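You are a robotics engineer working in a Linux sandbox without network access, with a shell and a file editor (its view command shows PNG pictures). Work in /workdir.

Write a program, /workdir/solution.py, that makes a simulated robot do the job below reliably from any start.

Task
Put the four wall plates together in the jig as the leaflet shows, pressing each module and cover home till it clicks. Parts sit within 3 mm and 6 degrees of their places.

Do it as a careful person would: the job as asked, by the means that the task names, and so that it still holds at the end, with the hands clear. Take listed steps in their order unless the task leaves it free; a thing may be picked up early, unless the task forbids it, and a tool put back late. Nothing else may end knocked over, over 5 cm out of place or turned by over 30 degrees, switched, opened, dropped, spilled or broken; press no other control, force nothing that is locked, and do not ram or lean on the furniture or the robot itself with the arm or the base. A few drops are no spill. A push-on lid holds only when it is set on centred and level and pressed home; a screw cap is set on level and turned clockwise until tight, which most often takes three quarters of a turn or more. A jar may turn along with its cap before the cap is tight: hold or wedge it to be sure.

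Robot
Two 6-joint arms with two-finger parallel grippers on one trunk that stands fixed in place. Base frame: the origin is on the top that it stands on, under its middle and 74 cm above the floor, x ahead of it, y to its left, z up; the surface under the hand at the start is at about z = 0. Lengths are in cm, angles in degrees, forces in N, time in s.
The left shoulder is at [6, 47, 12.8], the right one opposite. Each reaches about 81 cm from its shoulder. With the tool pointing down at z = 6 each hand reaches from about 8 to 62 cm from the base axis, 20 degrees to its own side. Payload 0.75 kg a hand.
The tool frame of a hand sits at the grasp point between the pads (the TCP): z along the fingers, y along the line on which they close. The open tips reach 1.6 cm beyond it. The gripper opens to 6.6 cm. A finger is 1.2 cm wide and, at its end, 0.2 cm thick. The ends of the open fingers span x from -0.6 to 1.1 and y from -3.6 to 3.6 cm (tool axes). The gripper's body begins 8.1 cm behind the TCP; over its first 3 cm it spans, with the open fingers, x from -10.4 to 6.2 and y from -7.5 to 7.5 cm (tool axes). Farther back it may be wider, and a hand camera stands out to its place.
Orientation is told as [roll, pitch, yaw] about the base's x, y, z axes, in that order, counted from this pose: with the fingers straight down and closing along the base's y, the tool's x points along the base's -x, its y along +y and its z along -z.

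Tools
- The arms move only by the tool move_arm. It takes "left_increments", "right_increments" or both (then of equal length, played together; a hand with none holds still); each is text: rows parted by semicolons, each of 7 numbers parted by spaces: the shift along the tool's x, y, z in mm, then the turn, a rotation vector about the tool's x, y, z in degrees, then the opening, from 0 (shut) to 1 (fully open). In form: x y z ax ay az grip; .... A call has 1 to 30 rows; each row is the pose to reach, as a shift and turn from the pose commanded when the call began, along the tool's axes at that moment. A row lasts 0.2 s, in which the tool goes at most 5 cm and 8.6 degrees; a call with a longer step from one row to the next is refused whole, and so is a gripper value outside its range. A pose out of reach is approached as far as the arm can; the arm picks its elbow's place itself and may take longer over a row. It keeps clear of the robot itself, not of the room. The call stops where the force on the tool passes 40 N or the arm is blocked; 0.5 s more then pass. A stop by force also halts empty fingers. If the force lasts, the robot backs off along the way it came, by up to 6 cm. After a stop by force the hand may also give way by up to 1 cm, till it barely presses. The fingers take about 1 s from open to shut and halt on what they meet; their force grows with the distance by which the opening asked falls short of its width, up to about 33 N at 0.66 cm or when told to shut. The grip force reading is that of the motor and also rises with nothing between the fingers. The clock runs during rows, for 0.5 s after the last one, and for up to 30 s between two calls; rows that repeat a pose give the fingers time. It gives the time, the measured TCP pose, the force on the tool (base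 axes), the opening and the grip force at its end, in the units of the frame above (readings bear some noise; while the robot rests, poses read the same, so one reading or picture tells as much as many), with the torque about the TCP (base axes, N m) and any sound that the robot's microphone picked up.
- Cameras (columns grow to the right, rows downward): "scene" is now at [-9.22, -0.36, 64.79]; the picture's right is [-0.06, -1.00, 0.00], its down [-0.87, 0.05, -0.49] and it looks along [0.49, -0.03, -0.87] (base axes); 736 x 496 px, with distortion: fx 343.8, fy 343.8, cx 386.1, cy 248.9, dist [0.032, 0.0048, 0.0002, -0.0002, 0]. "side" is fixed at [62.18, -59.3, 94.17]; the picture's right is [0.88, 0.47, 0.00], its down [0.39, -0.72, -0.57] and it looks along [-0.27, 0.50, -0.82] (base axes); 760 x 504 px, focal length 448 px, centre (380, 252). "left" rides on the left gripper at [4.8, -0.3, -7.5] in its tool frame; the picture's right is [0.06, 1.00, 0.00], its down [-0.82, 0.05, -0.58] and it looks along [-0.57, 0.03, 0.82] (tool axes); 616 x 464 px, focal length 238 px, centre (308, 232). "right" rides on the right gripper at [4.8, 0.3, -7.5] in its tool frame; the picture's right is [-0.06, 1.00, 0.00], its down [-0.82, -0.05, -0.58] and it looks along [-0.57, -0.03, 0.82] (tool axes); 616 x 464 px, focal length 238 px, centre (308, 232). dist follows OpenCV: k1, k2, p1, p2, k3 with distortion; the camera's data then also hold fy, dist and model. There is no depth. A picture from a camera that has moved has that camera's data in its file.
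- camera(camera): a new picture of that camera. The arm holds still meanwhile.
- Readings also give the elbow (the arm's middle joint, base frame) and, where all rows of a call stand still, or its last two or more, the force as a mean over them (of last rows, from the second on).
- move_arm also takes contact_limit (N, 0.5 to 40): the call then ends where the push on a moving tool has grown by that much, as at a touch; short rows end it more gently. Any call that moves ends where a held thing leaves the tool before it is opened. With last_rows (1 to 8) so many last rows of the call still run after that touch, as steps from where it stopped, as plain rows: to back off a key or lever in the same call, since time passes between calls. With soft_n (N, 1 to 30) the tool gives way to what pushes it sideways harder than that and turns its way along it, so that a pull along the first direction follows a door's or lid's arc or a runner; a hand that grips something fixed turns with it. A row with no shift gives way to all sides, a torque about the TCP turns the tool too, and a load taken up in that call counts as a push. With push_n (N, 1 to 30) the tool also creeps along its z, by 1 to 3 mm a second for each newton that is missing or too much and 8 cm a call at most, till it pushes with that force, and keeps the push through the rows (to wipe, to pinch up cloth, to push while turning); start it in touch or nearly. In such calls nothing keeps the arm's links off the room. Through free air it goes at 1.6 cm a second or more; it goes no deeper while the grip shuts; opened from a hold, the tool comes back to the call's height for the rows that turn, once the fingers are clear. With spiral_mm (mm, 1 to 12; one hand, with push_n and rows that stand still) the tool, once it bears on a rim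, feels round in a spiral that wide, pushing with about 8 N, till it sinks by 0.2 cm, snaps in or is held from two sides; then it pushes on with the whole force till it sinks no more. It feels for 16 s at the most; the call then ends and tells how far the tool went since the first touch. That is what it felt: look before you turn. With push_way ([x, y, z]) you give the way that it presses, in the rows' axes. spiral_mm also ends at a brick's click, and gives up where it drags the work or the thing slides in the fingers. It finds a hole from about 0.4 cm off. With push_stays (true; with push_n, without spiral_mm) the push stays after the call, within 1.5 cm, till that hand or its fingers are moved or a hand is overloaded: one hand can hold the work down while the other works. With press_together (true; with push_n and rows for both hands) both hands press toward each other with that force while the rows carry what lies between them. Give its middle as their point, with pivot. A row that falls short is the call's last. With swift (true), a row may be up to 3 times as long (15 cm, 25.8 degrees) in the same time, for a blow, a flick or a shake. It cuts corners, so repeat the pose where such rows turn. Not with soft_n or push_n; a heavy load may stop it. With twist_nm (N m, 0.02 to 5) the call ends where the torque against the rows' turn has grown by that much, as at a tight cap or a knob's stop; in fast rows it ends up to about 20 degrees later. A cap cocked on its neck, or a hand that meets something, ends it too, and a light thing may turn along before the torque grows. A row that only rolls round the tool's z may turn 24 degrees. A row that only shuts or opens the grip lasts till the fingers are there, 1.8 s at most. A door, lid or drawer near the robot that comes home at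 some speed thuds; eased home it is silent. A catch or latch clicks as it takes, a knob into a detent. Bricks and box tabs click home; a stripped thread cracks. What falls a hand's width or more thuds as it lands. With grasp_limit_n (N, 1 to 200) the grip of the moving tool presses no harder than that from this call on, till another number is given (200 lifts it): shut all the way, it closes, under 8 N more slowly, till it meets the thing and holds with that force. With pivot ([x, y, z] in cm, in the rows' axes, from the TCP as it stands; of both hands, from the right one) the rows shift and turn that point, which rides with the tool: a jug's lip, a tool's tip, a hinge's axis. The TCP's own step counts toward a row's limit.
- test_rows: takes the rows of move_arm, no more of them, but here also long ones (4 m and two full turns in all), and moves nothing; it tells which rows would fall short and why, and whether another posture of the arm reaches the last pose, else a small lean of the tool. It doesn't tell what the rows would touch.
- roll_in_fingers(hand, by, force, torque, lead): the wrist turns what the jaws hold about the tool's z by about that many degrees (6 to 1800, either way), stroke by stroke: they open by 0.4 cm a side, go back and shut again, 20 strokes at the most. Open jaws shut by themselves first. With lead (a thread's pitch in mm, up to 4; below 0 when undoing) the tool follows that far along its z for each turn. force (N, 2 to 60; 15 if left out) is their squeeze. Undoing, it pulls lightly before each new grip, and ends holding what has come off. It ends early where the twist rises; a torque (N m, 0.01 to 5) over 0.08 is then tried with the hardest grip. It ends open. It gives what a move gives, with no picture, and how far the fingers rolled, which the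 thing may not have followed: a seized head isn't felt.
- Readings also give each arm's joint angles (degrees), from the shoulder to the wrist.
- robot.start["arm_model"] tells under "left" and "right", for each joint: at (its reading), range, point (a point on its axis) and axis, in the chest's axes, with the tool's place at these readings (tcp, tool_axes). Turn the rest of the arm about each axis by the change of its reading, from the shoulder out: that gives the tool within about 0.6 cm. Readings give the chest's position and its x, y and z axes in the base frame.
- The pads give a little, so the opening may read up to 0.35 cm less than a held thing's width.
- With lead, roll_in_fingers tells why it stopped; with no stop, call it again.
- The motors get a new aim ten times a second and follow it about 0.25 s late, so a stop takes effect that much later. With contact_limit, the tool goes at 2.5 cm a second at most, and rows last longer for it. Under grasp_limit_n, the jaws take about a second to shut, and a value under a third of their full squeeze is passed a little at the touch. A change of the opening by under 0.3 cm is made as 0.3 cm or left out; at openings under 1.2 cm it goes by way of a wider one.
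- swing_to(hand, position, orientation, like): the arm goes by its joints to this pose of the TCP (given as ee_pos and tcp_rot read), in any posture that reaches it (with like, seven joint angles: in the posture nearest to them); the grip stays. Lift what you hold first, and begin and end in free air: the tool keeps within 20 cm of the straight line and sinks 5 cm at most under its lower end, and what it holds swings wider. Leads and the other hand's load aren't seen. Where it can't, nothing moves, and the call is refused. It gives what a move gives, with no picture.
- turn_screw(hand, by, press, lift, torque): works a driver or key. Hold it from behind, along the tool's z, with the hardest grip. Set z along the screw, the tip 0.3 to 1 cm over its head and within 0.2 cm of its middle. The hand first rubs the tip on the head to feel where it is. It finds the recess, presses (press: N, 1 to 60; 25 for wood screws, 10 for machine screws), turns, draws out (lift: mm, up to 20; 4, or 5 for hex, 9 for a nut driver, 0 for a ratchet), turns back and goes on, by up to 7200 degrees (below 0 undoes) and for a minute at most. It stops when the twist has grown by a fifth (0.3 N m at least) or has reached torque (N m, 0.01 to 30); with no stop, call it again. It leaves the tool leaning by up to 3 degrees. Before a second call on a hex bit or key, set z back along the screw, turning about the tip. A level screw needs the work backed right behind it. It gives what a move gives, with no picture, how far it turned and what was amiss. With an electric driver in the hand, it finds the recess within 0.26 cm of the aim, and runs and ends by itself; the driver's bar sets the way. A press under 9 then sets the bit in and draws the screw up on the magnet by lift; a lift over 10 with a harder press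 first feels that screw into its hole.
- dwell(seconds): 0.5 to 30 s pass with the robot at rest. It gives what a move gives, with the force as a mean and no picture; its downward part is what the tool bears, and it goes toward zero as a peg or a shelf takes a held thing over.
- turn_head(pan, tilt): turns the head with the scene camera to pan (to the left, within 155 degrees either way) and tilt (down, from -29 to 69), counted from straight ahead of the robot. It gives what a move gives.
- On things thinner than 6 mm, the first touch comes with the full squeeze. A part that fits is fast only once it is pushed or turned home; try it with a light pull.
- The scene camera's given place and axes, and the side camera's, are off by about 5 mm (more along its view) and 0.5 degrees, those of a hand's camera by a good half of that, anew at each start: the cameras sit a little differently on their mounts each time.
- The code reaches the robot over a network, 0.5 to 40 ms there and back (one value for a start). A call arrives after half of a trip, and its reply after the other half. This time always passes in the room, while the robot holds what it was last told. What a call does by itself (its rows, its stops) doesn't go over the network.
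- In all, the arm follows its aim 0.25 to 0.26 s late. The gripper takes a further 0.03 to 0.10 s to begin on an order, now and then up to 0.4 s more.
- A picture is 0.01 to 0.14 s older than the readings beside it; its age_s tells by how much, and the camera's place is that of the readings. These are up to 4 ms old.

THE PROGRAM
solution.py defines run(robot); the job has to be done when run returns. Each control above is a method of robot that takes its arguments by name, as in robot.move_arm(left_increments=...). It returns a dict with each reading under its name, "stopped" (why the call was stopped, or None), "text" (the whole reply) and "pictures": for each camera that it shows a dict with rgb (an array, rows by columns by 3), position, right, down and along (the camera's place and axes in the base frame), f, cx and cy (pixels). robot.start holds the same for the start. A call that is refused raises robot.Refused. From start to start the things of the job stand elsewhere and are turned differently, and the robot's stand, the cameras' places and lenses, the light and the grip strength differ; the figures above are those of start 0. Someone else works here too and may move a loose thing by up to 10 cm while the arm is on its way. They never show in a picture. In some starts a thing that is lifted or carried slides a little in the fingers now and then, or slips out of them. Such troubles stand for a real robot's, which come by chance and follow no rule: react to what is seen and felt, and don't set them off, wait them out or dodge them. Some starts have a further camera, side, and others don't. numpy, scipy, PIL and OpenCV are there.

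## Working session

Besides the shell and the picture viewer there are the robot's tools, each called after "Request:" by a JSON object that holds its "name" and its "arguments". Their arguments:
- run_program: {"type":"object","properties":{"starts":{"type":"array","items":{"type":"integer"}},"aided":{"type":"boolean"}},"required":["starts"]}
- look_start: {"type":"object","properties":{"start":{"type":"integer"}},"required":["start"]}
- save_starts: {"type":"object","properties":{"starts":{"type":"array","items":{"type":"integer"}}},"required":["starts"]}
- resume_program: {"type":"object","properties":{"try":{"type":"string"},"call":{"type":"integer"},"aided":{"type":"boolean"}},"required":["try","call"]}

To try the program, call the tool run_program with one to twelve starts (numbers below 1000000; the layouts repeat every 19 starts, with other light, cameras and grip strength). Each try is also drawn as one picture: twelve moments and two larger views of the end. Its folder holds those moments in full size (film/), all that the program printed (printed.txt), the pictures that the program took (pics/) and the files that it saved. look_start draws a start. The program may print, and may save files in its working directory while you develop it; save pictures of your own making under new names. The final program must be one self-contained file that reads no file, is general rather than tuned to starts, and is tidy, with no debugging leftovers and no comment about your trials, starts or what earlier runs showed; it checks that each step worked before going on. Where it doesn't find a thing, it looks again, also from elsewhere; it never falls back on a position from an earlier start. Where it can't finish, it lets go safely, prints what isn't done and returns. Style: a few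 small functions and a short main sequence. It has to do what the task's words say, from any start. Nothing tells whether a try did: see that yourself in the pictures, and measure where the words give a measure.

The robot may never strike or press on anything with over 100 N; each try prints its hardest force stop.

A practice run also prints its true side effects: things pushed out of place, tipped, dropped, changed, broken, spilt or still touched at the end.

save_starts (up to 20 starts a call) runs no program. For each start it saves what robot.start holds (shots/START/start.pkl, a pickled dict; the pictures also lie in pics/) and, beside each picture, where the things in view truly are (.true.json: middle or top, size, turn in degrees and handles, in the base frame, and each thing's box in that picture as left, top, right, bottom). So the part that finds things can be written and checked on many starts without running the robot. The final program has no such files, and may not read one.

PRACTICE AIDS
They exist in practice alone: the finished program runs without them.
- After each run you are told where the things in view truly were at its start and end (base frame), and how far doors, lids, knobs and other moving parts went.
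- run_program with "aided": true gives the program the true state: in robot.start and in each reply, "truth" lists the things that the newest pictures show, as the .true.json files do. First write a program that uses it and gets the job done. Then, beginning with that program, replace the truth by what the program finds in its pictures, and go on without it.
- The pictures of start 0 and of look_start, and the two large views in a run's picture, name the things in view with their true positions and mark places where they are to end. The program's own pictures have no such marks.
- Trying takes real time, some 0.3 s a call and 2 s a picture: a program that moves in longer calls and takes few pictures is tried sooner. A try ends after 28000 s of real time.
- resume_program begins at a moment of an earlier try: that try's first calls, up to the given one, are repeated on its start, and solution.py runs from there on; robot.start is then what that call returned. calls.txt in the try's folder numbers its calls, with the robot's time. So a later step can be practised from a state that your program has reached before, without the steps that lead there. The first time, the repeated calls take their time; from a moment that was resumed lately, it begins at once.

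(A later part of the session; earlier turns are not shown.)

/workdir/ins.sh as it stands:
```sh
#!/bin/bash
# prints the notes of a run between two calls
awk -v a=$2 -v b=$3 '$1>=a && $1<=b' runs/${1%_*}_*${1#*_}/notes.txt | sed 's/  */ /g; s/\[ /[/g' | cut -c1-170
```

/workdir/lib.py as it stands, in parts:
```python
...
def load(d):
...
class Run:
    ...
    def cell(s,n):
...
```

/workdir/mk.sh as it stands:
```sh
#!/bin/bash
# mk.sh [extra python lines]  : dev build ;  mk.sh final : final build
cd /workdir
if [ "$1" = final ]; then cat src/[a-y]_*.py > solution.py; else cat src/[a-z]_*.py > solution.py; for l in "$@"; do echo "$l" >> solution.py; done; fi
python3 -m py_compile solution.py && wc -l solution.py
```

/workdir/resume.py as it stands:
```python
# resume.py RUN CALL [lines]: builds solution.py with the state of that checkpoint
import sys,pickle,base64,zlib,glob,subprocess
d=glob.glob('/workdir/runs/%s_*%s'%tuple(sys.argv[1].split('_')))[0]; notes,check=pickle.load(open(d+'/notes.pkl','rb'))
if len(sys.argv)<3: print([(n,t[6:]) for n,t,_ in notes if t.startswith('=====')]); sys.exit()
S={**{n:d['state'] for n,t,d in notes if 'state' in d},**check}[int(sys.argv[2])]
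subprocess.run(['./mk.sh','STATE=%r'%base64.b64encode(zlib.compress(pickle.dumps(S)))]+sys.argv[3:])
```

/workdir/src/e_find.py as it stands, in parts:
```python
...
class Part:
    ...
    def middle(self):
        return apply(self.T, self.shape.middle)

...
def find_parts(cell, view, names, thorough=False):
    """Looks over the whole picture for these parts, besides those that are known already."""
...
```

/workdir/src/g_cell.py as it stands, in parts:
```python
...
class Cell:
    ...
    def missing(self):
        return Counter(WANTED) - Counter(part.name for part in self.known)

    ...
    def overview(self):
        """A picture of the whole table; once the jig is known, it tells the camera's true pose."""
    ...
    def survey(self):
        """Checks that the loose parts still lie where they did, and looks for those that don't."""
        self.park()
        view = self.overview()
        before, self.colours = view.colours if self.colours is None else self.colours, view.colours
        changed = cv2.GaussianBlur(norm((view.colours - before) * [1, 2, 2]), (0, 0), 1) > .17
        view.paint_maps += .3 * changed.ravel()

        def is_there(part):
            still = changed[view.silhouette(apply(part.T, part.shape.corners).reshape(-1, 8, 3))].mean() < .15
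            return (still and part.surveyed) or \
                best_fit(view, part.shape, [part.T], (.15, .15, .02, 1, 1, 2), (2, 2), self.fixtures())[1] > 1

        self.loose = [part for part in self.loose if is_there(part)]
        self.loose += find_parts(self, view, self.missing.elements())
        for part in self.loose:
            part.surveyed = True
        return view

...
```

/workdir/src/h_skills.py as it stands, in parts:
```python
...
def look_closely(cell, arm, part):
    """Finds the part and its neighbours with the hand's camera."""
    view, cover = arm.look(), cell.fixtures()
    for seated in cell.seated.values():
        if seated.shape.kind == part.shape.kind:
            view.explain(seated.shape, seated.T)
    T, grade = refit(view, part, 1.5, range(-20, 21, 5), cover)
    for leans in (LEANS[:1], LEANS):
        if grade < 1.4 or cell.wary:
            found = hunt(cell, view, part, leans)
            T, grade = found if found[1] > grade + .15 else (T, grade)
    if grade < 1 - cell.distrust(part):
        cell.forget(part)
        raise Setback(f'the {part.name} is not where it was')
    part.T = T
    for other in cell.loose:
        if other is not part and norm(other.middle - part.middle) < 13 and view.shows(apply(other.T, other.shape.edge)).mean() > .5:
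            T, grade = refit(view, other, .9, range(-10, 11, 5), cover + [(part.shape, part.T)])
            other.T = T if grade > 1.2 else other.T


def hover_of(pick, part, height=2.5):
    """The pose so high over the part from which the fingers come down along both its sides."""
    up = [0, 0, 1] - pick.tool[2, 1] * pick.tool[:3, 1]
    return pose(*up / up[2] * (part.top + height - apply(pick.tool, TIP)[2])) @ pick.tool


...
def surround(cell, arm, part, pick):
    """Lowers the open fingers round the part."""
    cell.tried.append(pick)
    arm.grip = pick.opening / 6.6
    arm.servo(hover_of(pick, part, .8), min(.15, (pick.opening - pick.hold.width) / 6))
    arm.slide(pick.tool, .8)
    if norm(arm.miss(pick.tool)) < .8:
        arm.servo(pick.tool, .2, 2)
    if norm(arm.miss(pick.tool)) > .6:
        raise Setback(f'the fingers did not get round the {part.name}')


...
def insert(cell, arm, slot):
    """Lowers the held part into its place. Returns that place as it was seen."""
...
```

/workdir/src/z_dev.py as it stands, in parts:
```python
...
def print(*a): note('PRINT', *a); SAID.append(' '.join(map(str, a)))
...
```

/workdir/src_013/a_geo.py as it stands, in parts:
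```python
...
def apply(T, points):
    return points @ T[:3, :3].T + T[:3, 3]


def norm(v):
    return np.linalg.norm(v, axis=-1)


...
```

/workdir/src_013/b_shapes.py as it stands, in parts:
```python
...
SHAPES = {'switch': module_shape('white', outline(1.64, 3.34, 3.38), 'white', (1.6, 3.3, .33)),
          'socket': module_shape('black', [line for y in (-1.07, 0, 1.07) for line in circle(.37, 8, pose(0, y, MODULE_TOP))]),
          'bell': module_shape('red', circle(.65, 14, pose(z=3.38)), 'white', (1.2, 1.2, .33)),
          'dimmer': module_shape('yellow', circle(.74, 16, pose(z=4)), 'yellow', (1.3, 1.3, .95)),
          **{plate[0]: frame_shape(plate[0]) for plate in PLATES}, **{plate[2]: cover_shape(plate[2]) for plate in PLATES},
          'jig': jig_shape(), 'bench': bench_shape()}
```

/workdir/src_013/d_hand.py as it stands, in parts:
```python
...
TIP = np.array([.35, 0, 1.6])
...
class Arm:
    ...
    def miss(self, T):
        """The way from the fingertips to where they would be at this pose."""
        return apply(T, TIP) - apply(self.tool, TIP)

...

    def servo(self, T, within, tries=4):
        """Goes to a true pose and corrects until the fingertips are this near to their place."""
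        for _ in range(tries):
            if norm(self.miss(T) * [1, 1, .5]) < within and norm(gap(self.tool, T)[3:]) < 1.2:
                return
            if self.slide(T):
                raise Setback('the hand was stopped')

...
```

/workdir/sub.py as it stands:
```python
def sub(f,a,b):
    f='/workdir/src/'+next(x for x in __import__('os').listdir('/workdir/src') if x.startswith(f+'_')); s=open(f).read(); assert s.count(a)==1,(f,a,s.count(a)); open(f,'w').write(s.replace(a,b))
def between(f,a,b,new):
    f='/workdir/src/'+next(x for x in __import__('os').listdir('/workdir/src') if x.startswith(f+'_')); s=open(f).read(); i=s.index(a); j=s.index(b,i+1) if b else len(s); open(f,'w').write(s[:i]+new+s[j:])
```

```bash
cd /workdir && cat > /tmp/th.py <<'E'
import sys; sys.path.insert(0,'/workdir')
from lib import *
R=Run('013_3819')
for n in (787,804,811,821,832,853,860,867,875):
    tr=[t for t in R.log[n-1][2]['truth'] if 'white cover' in t['name']]
    print(n,[(t['centre'],t['tilt']) for t in tr],end=' ')
    for th in (False,True):
        c=R.cell(n); c.loose=[p for p in c.loose if p.name!='white']; v=c.overview(); f=find_parts(c,v,['white'],th)
        print([(p.middle.round(1),round(p.T[2,2],2),round(float(p.grade),2)) for p in f],end=' ')
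    print()
E
python3 /tmp/th.py; cat > /tmp/cm.py <<'E'
import sys; sys.path.insert(0,'/workdir')
from lib import *
out=[]
for d in sorted(glob.glob('runs/01[0-3]_*')):
    notes,_=pickle.load(open(d+'/notes.pkl','rb')); S=None
    for n,t,x in notes:
        if t.startswith('plan'): name=t.split()[1]; w=float(t.split(' w ')[1].split()[0])
        if t.startswith('done approach'): S=[]
        elif S is not None and t.startswith('  slide'): S.append((n,x))
        elif S is not None and (t.startswith('  width') or 'SETBACK' in t):
            if w==6 and S:
                z=[x['target'][2,3] for _,x in S]; k=next((i for i in range(len(z)) if z[i]<z[0]-.5),0)
                m=lambda x:(apply(x['target'],TIP)-apply(x['tool'],TIP))@x['target'][:3,:3]
                out.append((d[5:],S[k][0],k,m(S[k-1][1])[1],m(S[k][1])[1],m(S[k][1])[2],abs(S[k][1]['target'][2,1]),t[:14]))
            S=None
A=np.array([o[2:7] for o in out]); print(len(A),np.bincount(A[:,0].astype(int)),np.percentile(abs(A[:,1]),[50,90,99]),np.percentile(abs(A[:,2]),[50,90,99]),np.percentile(A[:,4],[50,80,90,99]))
for o in out:
    if abs(o[4])>.2 or o[5]>.3: print(o[0],o[1],o[2],np.array(o[3:7]),o[7])
E
python3 /tmp/cm.py
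```

```text
787 [([45.9, -48.2, 1.3], 12)] [(array([ 46.2, -48. ,   1.1]), np.float64(1.0), 1.66)] [(array([ 46.2, -48. ,   1.1]), np.float64(1.0), 1.66)] 
804 [([46.0, -47.2, 3.0], 90)] [(array([ 48.7, -47.9,   1.3]), np.float64(1.0), 0.86)] [(array([ 46. , -47.3,   3. ]), np.float64(0.06), 1.68)] 
811 [([46.0, -47.2, 3.0], 90)] [(array([ 48.7, -48. ,   1.2]), np.float64(1.0), 0.85)] [(array([ 46. , -47.2,   3. ]), np.float64(0.06), 1.67)] 
821 [([48.3, -47.3, 3.0], 90)] [(array([ 49.4, -48.1,   1.5]), np.float64(1.0), 0.76)] [(array([ 48.2, -47.3,   3. ]), np.float64(0.06), 1.71)] 
832 [([49.5, -47.1, 3.0], 90)] [(array([ 53.3, -48.4,   0.6]), np.float64(1.0), 0.9)] [(array([ 49.4, -47.2,   3.1]), np.float64(0.06), 1.66)] 
853 [([50.5, -51.0, 0.6], 180)] [(array([ 50.4, -50.9,   0.7]), np.float64(1.0), 1.47)] [(array([ 50.4, -51.2,   0.7]), np.float64(-1.0), 1.56)] 
860 [([50.5, -51.0, 0.6], 180)] [(array([ 49.7, -50.3,   1. ]), np.float64(1.0), 1.55)] [(array([ 50.4, -50.9,   0.7]), np.float64(-1.0), 1.65)] 
867 [([50.5, -51.0, 0.6], 180)] [(array([ 50.4, -50.9,   0.7]), np.float64(1.0), 1.52)] [(array([ 50.4, -50.9,   0.7]), np.float64(-1.0), 1.65)] 
875 [([50.5, -51.0, 0.6], 180)] [(array([ 50.4, -50.9,   0.7]), np.float64(1.0), 1.49)] [(array([ 50.3, -50.9,   0.7]), np.float64(-1.0), 1.62)] 
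266 [  0 168  58  24  16] [0.06 0.12 0.16] [0.06 0.15 0.27] [0.   0.01 0.02 0.22]
011_start2111 856 3 [-0.03 -0.2  -0.15  0.  ]   width 0.0 ->
012_start3046 1140 4 [-0.14 -0.27 -0.15  0.  ]   width 0.0 ->
012_start3046 1191 4 [-0.09 -0.2  -0.15  0.  ]   width 0.0 ->
013_start3801 905 1 [-0.14 -0.23 -0.11  0.  ]   width 0.0 ->
013_start3803 1108 4 [-0.23 -0.28 -0.06  0.  ]   width 0.0 ->
013_start3808 785 3 [0.11 0.5  1.13 0.21] SETBACK in tak
013_start3808 869 1 [-0.13 -0.32 -0.13  0.01]   width 0.0 ->
013_start3819 797 2 [-0.12  0.2   0.11  0.19]   width 0.0 ->
```

```bash
cd /workdir && python3 - <<'E'
from sub import *
sub('d','''    def servo(self, T, within, tries=4):
        """Goes to a true pose and corrects until the fingertips are this near to their place."""
        for _ in range(tries):
            if norm(self.miss(T) * [1, 1, .5]) < within and''','''    def servo(self, T, within, tries=4, weights=(1, 1, .5)):
        """Goes to a true pose and corrects until the fingertips are this near to their place, by the tool's axes."""
        for _ in range(tries):
            if norm(self.miss(T) @ T[:3, :3] * weights) < within and''')
sub('h',"arm.servo(hover_of(pick, part, .8), min(.15, (pick.opening - pick.hold.width) / 6))","arm.servo(hover_of(pick, part, .8), min(.15, (pick.opening - pick.hold.width) / 6), 5, (.5, 1, .4))")
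sub('h',"if grade < 1.4 or cell.wary:","if grade < (1.7 if cell.wary else 1.4):")
sub('g',"self.loose += find_parts(self, view, self.missing.elements())","self.loose += find_parts(self, view, self.missing.elements(), thorough=self.wary)")
E
python3 resume.py 013_3819 853 "START_WARY = True" "LIMIT = 17"
```

```text
1744 solution.py
```

Request:
{"name": "resume_program", "arguments": {"try": "013_start3819", "call": 853, "aided": true}}

```text
start 3819: the program ran to its end; ended at 1820 s after 64 calls; force stops 1, the hardest at 44 N; side effects: none; picture: runs/017_start3819/film.png
truly, at the start (base frame, cm): grey module frame middle [27.1, 39.8, 1.0], turned 131.0 degrees; orange module frame middle [39.8, 28.4, 1.0], turned 176.0 degrees; teal module frame middle [28.2, 27.9, 1.0], turned -57.0 degrees; purple module frame middle [46.5, 37.7, 1.0], turned -88.0 degrees; white switch module middle [42.3, -10.0, 1.1], turned 72.0 degrees; red bell module middle [46.4, -20.4, 1.1], turned -168.0 degrees; white switch module middle [47.5, 26.1, 1.1], turned 1.0 degrees; white cover plate middle [45.9, -48.2, 1.3], turned -91.0 degrees; yellow dimmer module middle [14.1, 8.6, 1.1], turned -21.0 degrees; black socket module middle [47.5, 3.0, 1.1], turned -178.0 degrees; yellow dimmer module middle [47.4, -29.5, 1.1], turned -115.0 degrees; green cover plate middle [33.5, -32.9, 1.5], turned 148.0 degrees; black socket module middle [43.5, 48.5, 1.1], turned 34.0 degrees; white switch module middle [46.0, 12.7, 1.1], turned -39.0 degrees; black socket module middle [36.9, 19.5, 1.1], turned -178.0 degrees; blue cover plate middle [46.5, -40.7, 1.8], turned -90.0 degrees
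truly, at the end (base frame, cm): grey module frame middle [30.1, 11.2, 2.2], turned 90.0 degrees; orange module frame middle [30.1, 2.7, 2.2], turned 90.0 degrees; teal module frame middle [30.1, -5.8, 2.2], turned -90.0 degrees; purple module frame middle [30.0, -14.3, 2.2], turned 90.0 degrees; white switch module middle [30.1, -5.8, 2.8], turned -91.0 degrees; red bell module middle [30.1, 11.1, 2.9], turned 90.0 degrees; white switch module middle [27.8, 11.1, 2.8], turned -90.0 degrees; white cover plate middle [30.1, 11.2, 3.1], turned 90.0 degrees; yellow dimmer module middle [32.4, 2.7, 3.1], turned -90.0 degrees; black socket module middle [30.1, 2.8, 2.6], turned 90.0 degrees; yellow dimmer module middle [27.8, 2.7, 3.1], turned 90.0 degrees; green cover plate middle [33.5, -32.9, 1.5], turned 148.0 degrees; black socket module middle [27.8, -5.8, 2.7], turned 90.0 degrees; white switch module middle [32.4, 11.1, 2.8], turned -90.0 degrees; black socket module middle [30.0, -14.3, 2.7], turned 90.0 degrees; blue cover plate middle [46.5, -40.7, 1.8], turned -90.0 degrees
2 prints; Trying again: fault test: wary.; Trying again: the white is not where it was. | seated 17 calls 64 sim 1820 real 255 cpu 81
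```

```bash
cd /workdir && ./ins.sh 017_3819 0 64 | grep -v "=====\|done" | cut -c1-150
```

```text
0 PRINT Trying again: fault test: wary.
1 travel left to [30.17 10.93 7.25] miss [0.08 0.26 0.05]
2 look_into False
3 travel left to [25.65 48. 30.4 ] miss [0.15 0.25 -0.06]
4 survey 4 loose 16 seated t 1664.7
5 plan white [49.7 -50.3 1. ] right cost 1.1 w 6 open 6.6 tilt 20 [43. 5.68 0. 0. 0. 90. ] ()
6 travel right to [48.2 -50.45 4.53] miss [0.04 0.08 0.04]
7 hunt 1 [50.18 -51.2 1.38 0.35 -179.94 -0.91] grade 1.58
7 hunt 17 [50.18 -51.2 1.38 0.35 -179.94 -0.91] grade 1.58
8 plan white [50.18 -51.19 0.78] right cost 0.9 w 6 open 6.6 tilt 30 [45.5 15.68 0. -0. -0. -90. ] ()
10 travel right to [48.68 -51.23 3.92] miss [0.03 0.03 0.13]
12 plan white [50.1 -51.24 0.7 ] right cost -1.0 w 6 open 6.6 tilt 30 [45.5 15.68 0. -0. -0. -90. ] ()
13 slide right to [48.6 -51.25 2.16] miss [0.05 0.05 0.08] F [1.1, 0.3, 3.8]
14 slide right to [48.6 -51.24 0.36] miss [0.05 -0.03 -0.08] F [-3.8, -0.8, 11.5]
15 width 0.0 -> 5.9
16 slide right to [48.63 -51.33 3.95] miss [-0.02 0.08 0.08] F [-1.7, -0.7, -5.7]
17 held white top 4.67 grade 1.57 w 5.9 grasp [-2.34 -0. 2.25 173.58 -0.83 47.12]
20 travel right to [45.48 15.28 9.35] miss [0.11 -0.06 0.1 ]
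21 held white top 13.00 grade 0.96 w 5.9 grasp [-2.35 -0. 2.18 -173.44 0.78 -47.98]
22 slide right to [45.48 15.28 6.85] miss [0.13 -0.14 -0.27] F [-9.9, -10.7, 6.3]
23 slide right to [45.48 15.28 6.85] miss [0.08 -0.1 -0.25] F [8.7, 9.6, -0.1]
24 width 7.2 -> 6.59
25 slide right to [45.38 15.37 10.6 ] miss [0.21 0.04 0.17] F [7.1, 7.6, -6.1]
26 plan white [45.5 15.68 0.6 ] left cost 0.0 w 6 open 6.6 tilt 0 final ()
28 travel right to [25.65 -48. 30.4 ] miss [0.07 -0.02 0.21]
29 travel left to [45.5 15.68 3.7 ] miss [0.08 0.04 0. ]
30 hunt 1 [45.11 13.83 1.16 127.73 -126.26 2.45] grade 0.40
30 hunt 17 [46.8 16.46 3.01 -2.68 140.14 111.39] grade 0.65
30 SETBACK in look_closely the white is not where it was
30 SETBACK in approach the white is not where it was
30 PRINT Trying again: the white is not where it was.
31 width 7.6 -> 6.59
32 slide left to [45.52 15.46 7.65] miss [-0.05 -0. 0.06] F [1.3, 0.4, -4.3]
33 travel left to [30.17 10.93 7.25] miss [0.23 0.13 0.12]
34 look_into False
35 travel left to [25.65 48. 30.4 ] miss [0.04 0.18 0.18]
36 survey 4 loose 16 seated t 1778.0
37 plan white [44.98 11.81 0.7 ] left cost 0.0 w 6 open 6.6 tilt 1 final ()
38 travel left to [44.96 11.81 3.9 ] miss [0.24 -0.07 -0.01]
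40 plan white [45.12 11.78 0.66] left cost -1.0 w 6 open 6.6 tilt 1 final ()
41 slide left to [45.13 11.78 2.17] miss [0.1 0.07 0.03] F [-9.4, 8.7, 0.0]
42 slide left to [45.13 11.78 2.17] miss [0.11 0.16 0.01] F [-10.4, 8.1, 0.6]
43 slide left to [45.13 11.78 2.17] miss [0.13 0.08 0.04] F [7.8, -8.9, -0.8]
44 slide left to [45.13 11.78 2.17] miss [0.06 0.14 -0.07] F [-6.5, 5.0, -1.9]
45 slide left to [45.11 11.78 0.31] miss [0.12 0.06 0.14] F [1.0, 0.1, 3.2]
46 width 0.0 -> 5.9
47 slide left to [44.99 11.72 3.65] miss [0.02 0.01 0.12] F [1.3, -2.0, -4.3]
48 held white top 4.68 grade 1.43 w 5.9 grasp [-0.04 -0. 0.11 0.31 0.36 0.01]
49 travel left to [30.2 10.92 5.74] miss [0.18 0.07 0.17]
50 held white top 6.65 grade 1.71 w 5.9 grasp [-0.04 -0. 0.11 0.39 0.25 0.03]
50 seat ('white', 0, 0) [0.04 -0.1 0.12 -0.03 0. -0.11]
51 slide left to [30.24 10.82 4.21] miss [0.19 0.01 0.14] F [0.4, -1.3, 3.0]
52 held white top 5.16 grade 1.74 w 5.9 grasp [-0.04 -0. 0.12 0.49 0.27 0.04]
52 seat ('white', 0, 0) [0.08 -0.09 0.02 0.02 -0.08 -0.15]
53 slide left to [30.28 10.82 4.11] miss [0.08 0.16 -0.1 ] F [-4.6, 6.9, -0.3]
54 slide left to [30.28 10.82 4.11] miss [0.14 0.14 -0.02] F [2.1, -3.7, -0.3]
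55 slide left to [30.28 10.82 4.11] miss [0.23 -0.05 0.22] F [1.2, -3.8, 1.0]
56 slide left to [30.28 10.82 2.71] miss [0.03 -0.01 -0.09] F [0.9, -1.2, 8.1]
57 held white top 4.04 grade 1.68 w 5.9 grasp [-0.06 0.02 0.14 0.67 1.89 0.18]
58 width 7.2 -> 6.59
59 slide left to [30.25 10.84 5.72] miss [-0.05 0.06 0.01] F [0.6, 0.5, -4.8]
60 width 5.0 -> 5.0
61 slide left to [30.25 10.84 4.72] miss [0.02 0.06 0.16] F [-0.5, -0.5, 3.8]
62 push 8 miss [0.11 -0.08 -0.12] F [0.3, -2.0, 15.8]
63 TEXT heard: snap
63 push 22 miss [0.14 -0.15 -0. ] F [-1.1, 2.3, 20.3]
64 slide left to [30.25 10.84 6.77] miss [-0.02 0.02 -0.09] F [0.6, -0.7, -4.4]
```

```bash
cd /workdir && cat > /tmp/in1.py <<'E'
import sys; sys.path.insert(0,'/workdir')
from lib import *
out=[]
for d in sorted(sum([glob.glob('runs/%s_*'%k) for k in sys.argv[1:]],[])):
    notes,_=pickle.load(open(d+'/notes.pkl','rb')); S=[]; fault=False
    for n,t,x in notes:
        if t.startswith('====='): slot=eval(t[6:]); fault=False
        if t.startswith('FAULT'): fault=True
        if t.startswith('done take'): S=[]
        if t.startswith('seat'): S.append('seat')
        if t.startswith('  slide') and S: S.append(x)
        if (t.startswith('done insert') or 'SETBACK in insert' in t) and not fault:
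            k=[i for i,s in enumerate(S) if s=='seat']
            if len(k)<2: continue
            sl=[s for s in S[k[1]:(k[2] if len(k)>2 else None)] if s!='seat']
            z=[s['target'][2,3] for s in sl]; j=int(np.argmin(z)); m=lambda x:(apply(x['target'],TIP)-apply(x['tool'],TIP))
            pre=sl[j-1] if j else [s for s in S[:k[1]] if s!='seat'][-1:] 
            out.append((d[5:],n,SHAPES[slot[0]].kind,len(k)-1,j,m(sl[j-1]) if j else None,m(sl[j])))
for kind in('frame','module','cover'):
    O=[o for o in out if o[2]==kind]; print(kind,len(O),'descents',np.bincount([o[3] for o in O]),'servo',np.bincount([o[4] for o in O]),'pre',np.percentile([norm(o[5][:2]) for o in O if o[4]],[50,90,99]))
for o in out:
    if o[3]>1: print(*o)
E
python3 /tmp/in1.py 010 011 012 013
```

```text
frame 168 descents [  0 166   2] servo [59 33 30 46] pre [0.06 0.12 0.24]
module 525 descents [  0 509   6   0   1   0   9] servo [136 128 105 156] pre [0.06 0.15 0.41]
cover 153 descents [  0 135   2   1   0   1  14] servo [39 36 28 50] pre [0.07 0.14 0.23]
010_start1914 456 module 2 2 [-0.05  0.04 -0.06] [-0.12  0.13 -1.85]
011_start2110 766 module 2 3 [-0.09  0.1   0.23] [-0.23 -0.03 -1.79]
011_start2114 169 frame 2 3 [ 0.02  0.07 -0.05] [-0.23 -0.01 -0.09]
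011_start2117 438 module 2 3 [0.18 0.03 0.03] [-0.68  0.02 -1.26]
012_start3041 802 module 2 3 [-0.93  0.04 -1.84] [-1.22 -0.27 -3.37]
012_start3042 853 module 6 3 [-0.96 -0.26 -1.73] [-1.61 -0.68 -3.08]
012_start3042 923 module 6 3 [-0.75 -0.31 -1.56] [-1.5  -0.73 -3.22]
012_start3046 935 cover 6 3 [ 0.01 -0.11  0.15] [-0.04 -0.11 -1.01]
012_start3046 996 cover 6 0 None [ 0.01  0.02 -0.98]
012_start3046 1054 cover 6 2 [-0.06  0.05  0.03] [-0.04  0.08 -1.21]
012_start3046 1120 cover 6 3 [-0.06  0.08 -0.48] [ 0.08  0.12 -1.37]
012_start3046 1169 cover 3 3 [-0.01 -0.09  0.06] [ 0.01 -0.06 -1.16]
012_start3049 363 module 2 1 [ 0.05  0.04 -0.01] [ 0.09  0.07 -1.74]
012_start3051 889 cover 5 3 [ 0.16  0.17 -0.28] [ 0.24  0.2  -1.43]
012_start3052 581 module 2 3 [-0.11 -0.12 -0.07] [-0.12 -0.1  -1.73]
012_start3055 978 module 6 3 [-0.19  0.16 -1.5 ] [-0.47  0.36 -3.74]
012_start3055 1068 module 6 3 [-0.13  0.26 -1.48] [-0.67  0.62 -3.55]
012_start3055 1162 module 6 3 [-0.06  0.22 -1.6 ] [-0.63  0.56 -3.72]
012_start3055 1252 module 6 3 [-0.06  0.33 -1.57] [-0.44  0.56 -3.77]
012_start3055 1338 module 6 3 [-0.02  0.28 -1.47] [-0.42  0.6  -3.69]
012_start3055 1426 module 6 3 [-0.16  0.16 -1.46] [-0.54  0.47 -3.63]
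012_start3055 1515 module 6 3 [-0.17  0.31 -1.48] [-0.51  0.53 -3.69]
012_start3057 486 module 4 3 [0.05 0.09 0.15] [ 0.06 -0.02 -1.55]
012_start3057 1058 cover 6 0 None [-0.03 -0.12 -0.66]
012_start3057 1129 cover 6 2 [ 0.05 -0.03 -0.  ] [-0.01 -0.16 -0.98]
012_start3057 1192 cover 6 3 [ 0.06 -0.07 -0.09] [ 0.02 -0.16 -1.12]
012_start3057 1261 cover 6 3 [ 0.31 -0.19 -0.14] [ 0.33 -0.32 -1.51]
012_start3057 1320 cover 6 3 [0.03 0.01 0.11] [ 0.01 -0.1  -1.11]
012_start3057 1392 cover 6 3 [0.05 0.06 0.07] [-0.   -0.06 -0.98]
012_start3057 1456 cover 6 3 [0.11 0.04 0.26] [ 0.09 -0.05 -1.  ]
012_start3057 1519 cover 6 3 [ 0.07 -0.19 -0.27] [ 0.04 -0.29 -1.43]
012_start3057 1590 cover 6 3 [0.04 0.11 0.1 ] [-0.01 -0.   -0.64]
012_start3057 1664 cover 6 3 [ 0.08 -0.16 -0.4 ] [ 0.06 -0.23 -1.51]
012_start3057 1711 cover 2 2 [ 0.02  0.05 -0.06] [-0.06 -0.02 -0.7 ]
012_start3058 207 frame 2 1 [-0.01 -0.03 -0.01] [-0.23 -0.04 -0.62]
013_start3803 1132 cover 2 3 [ 0.04  0.12 -0.11] [ 0.01  0.17 -0.98]
```

```bash
cd /workdir && ./mk.sh "FAULTS = True" && rm -rf src_018 && cp -r src src_018
```

```text
1742 solution.py
```

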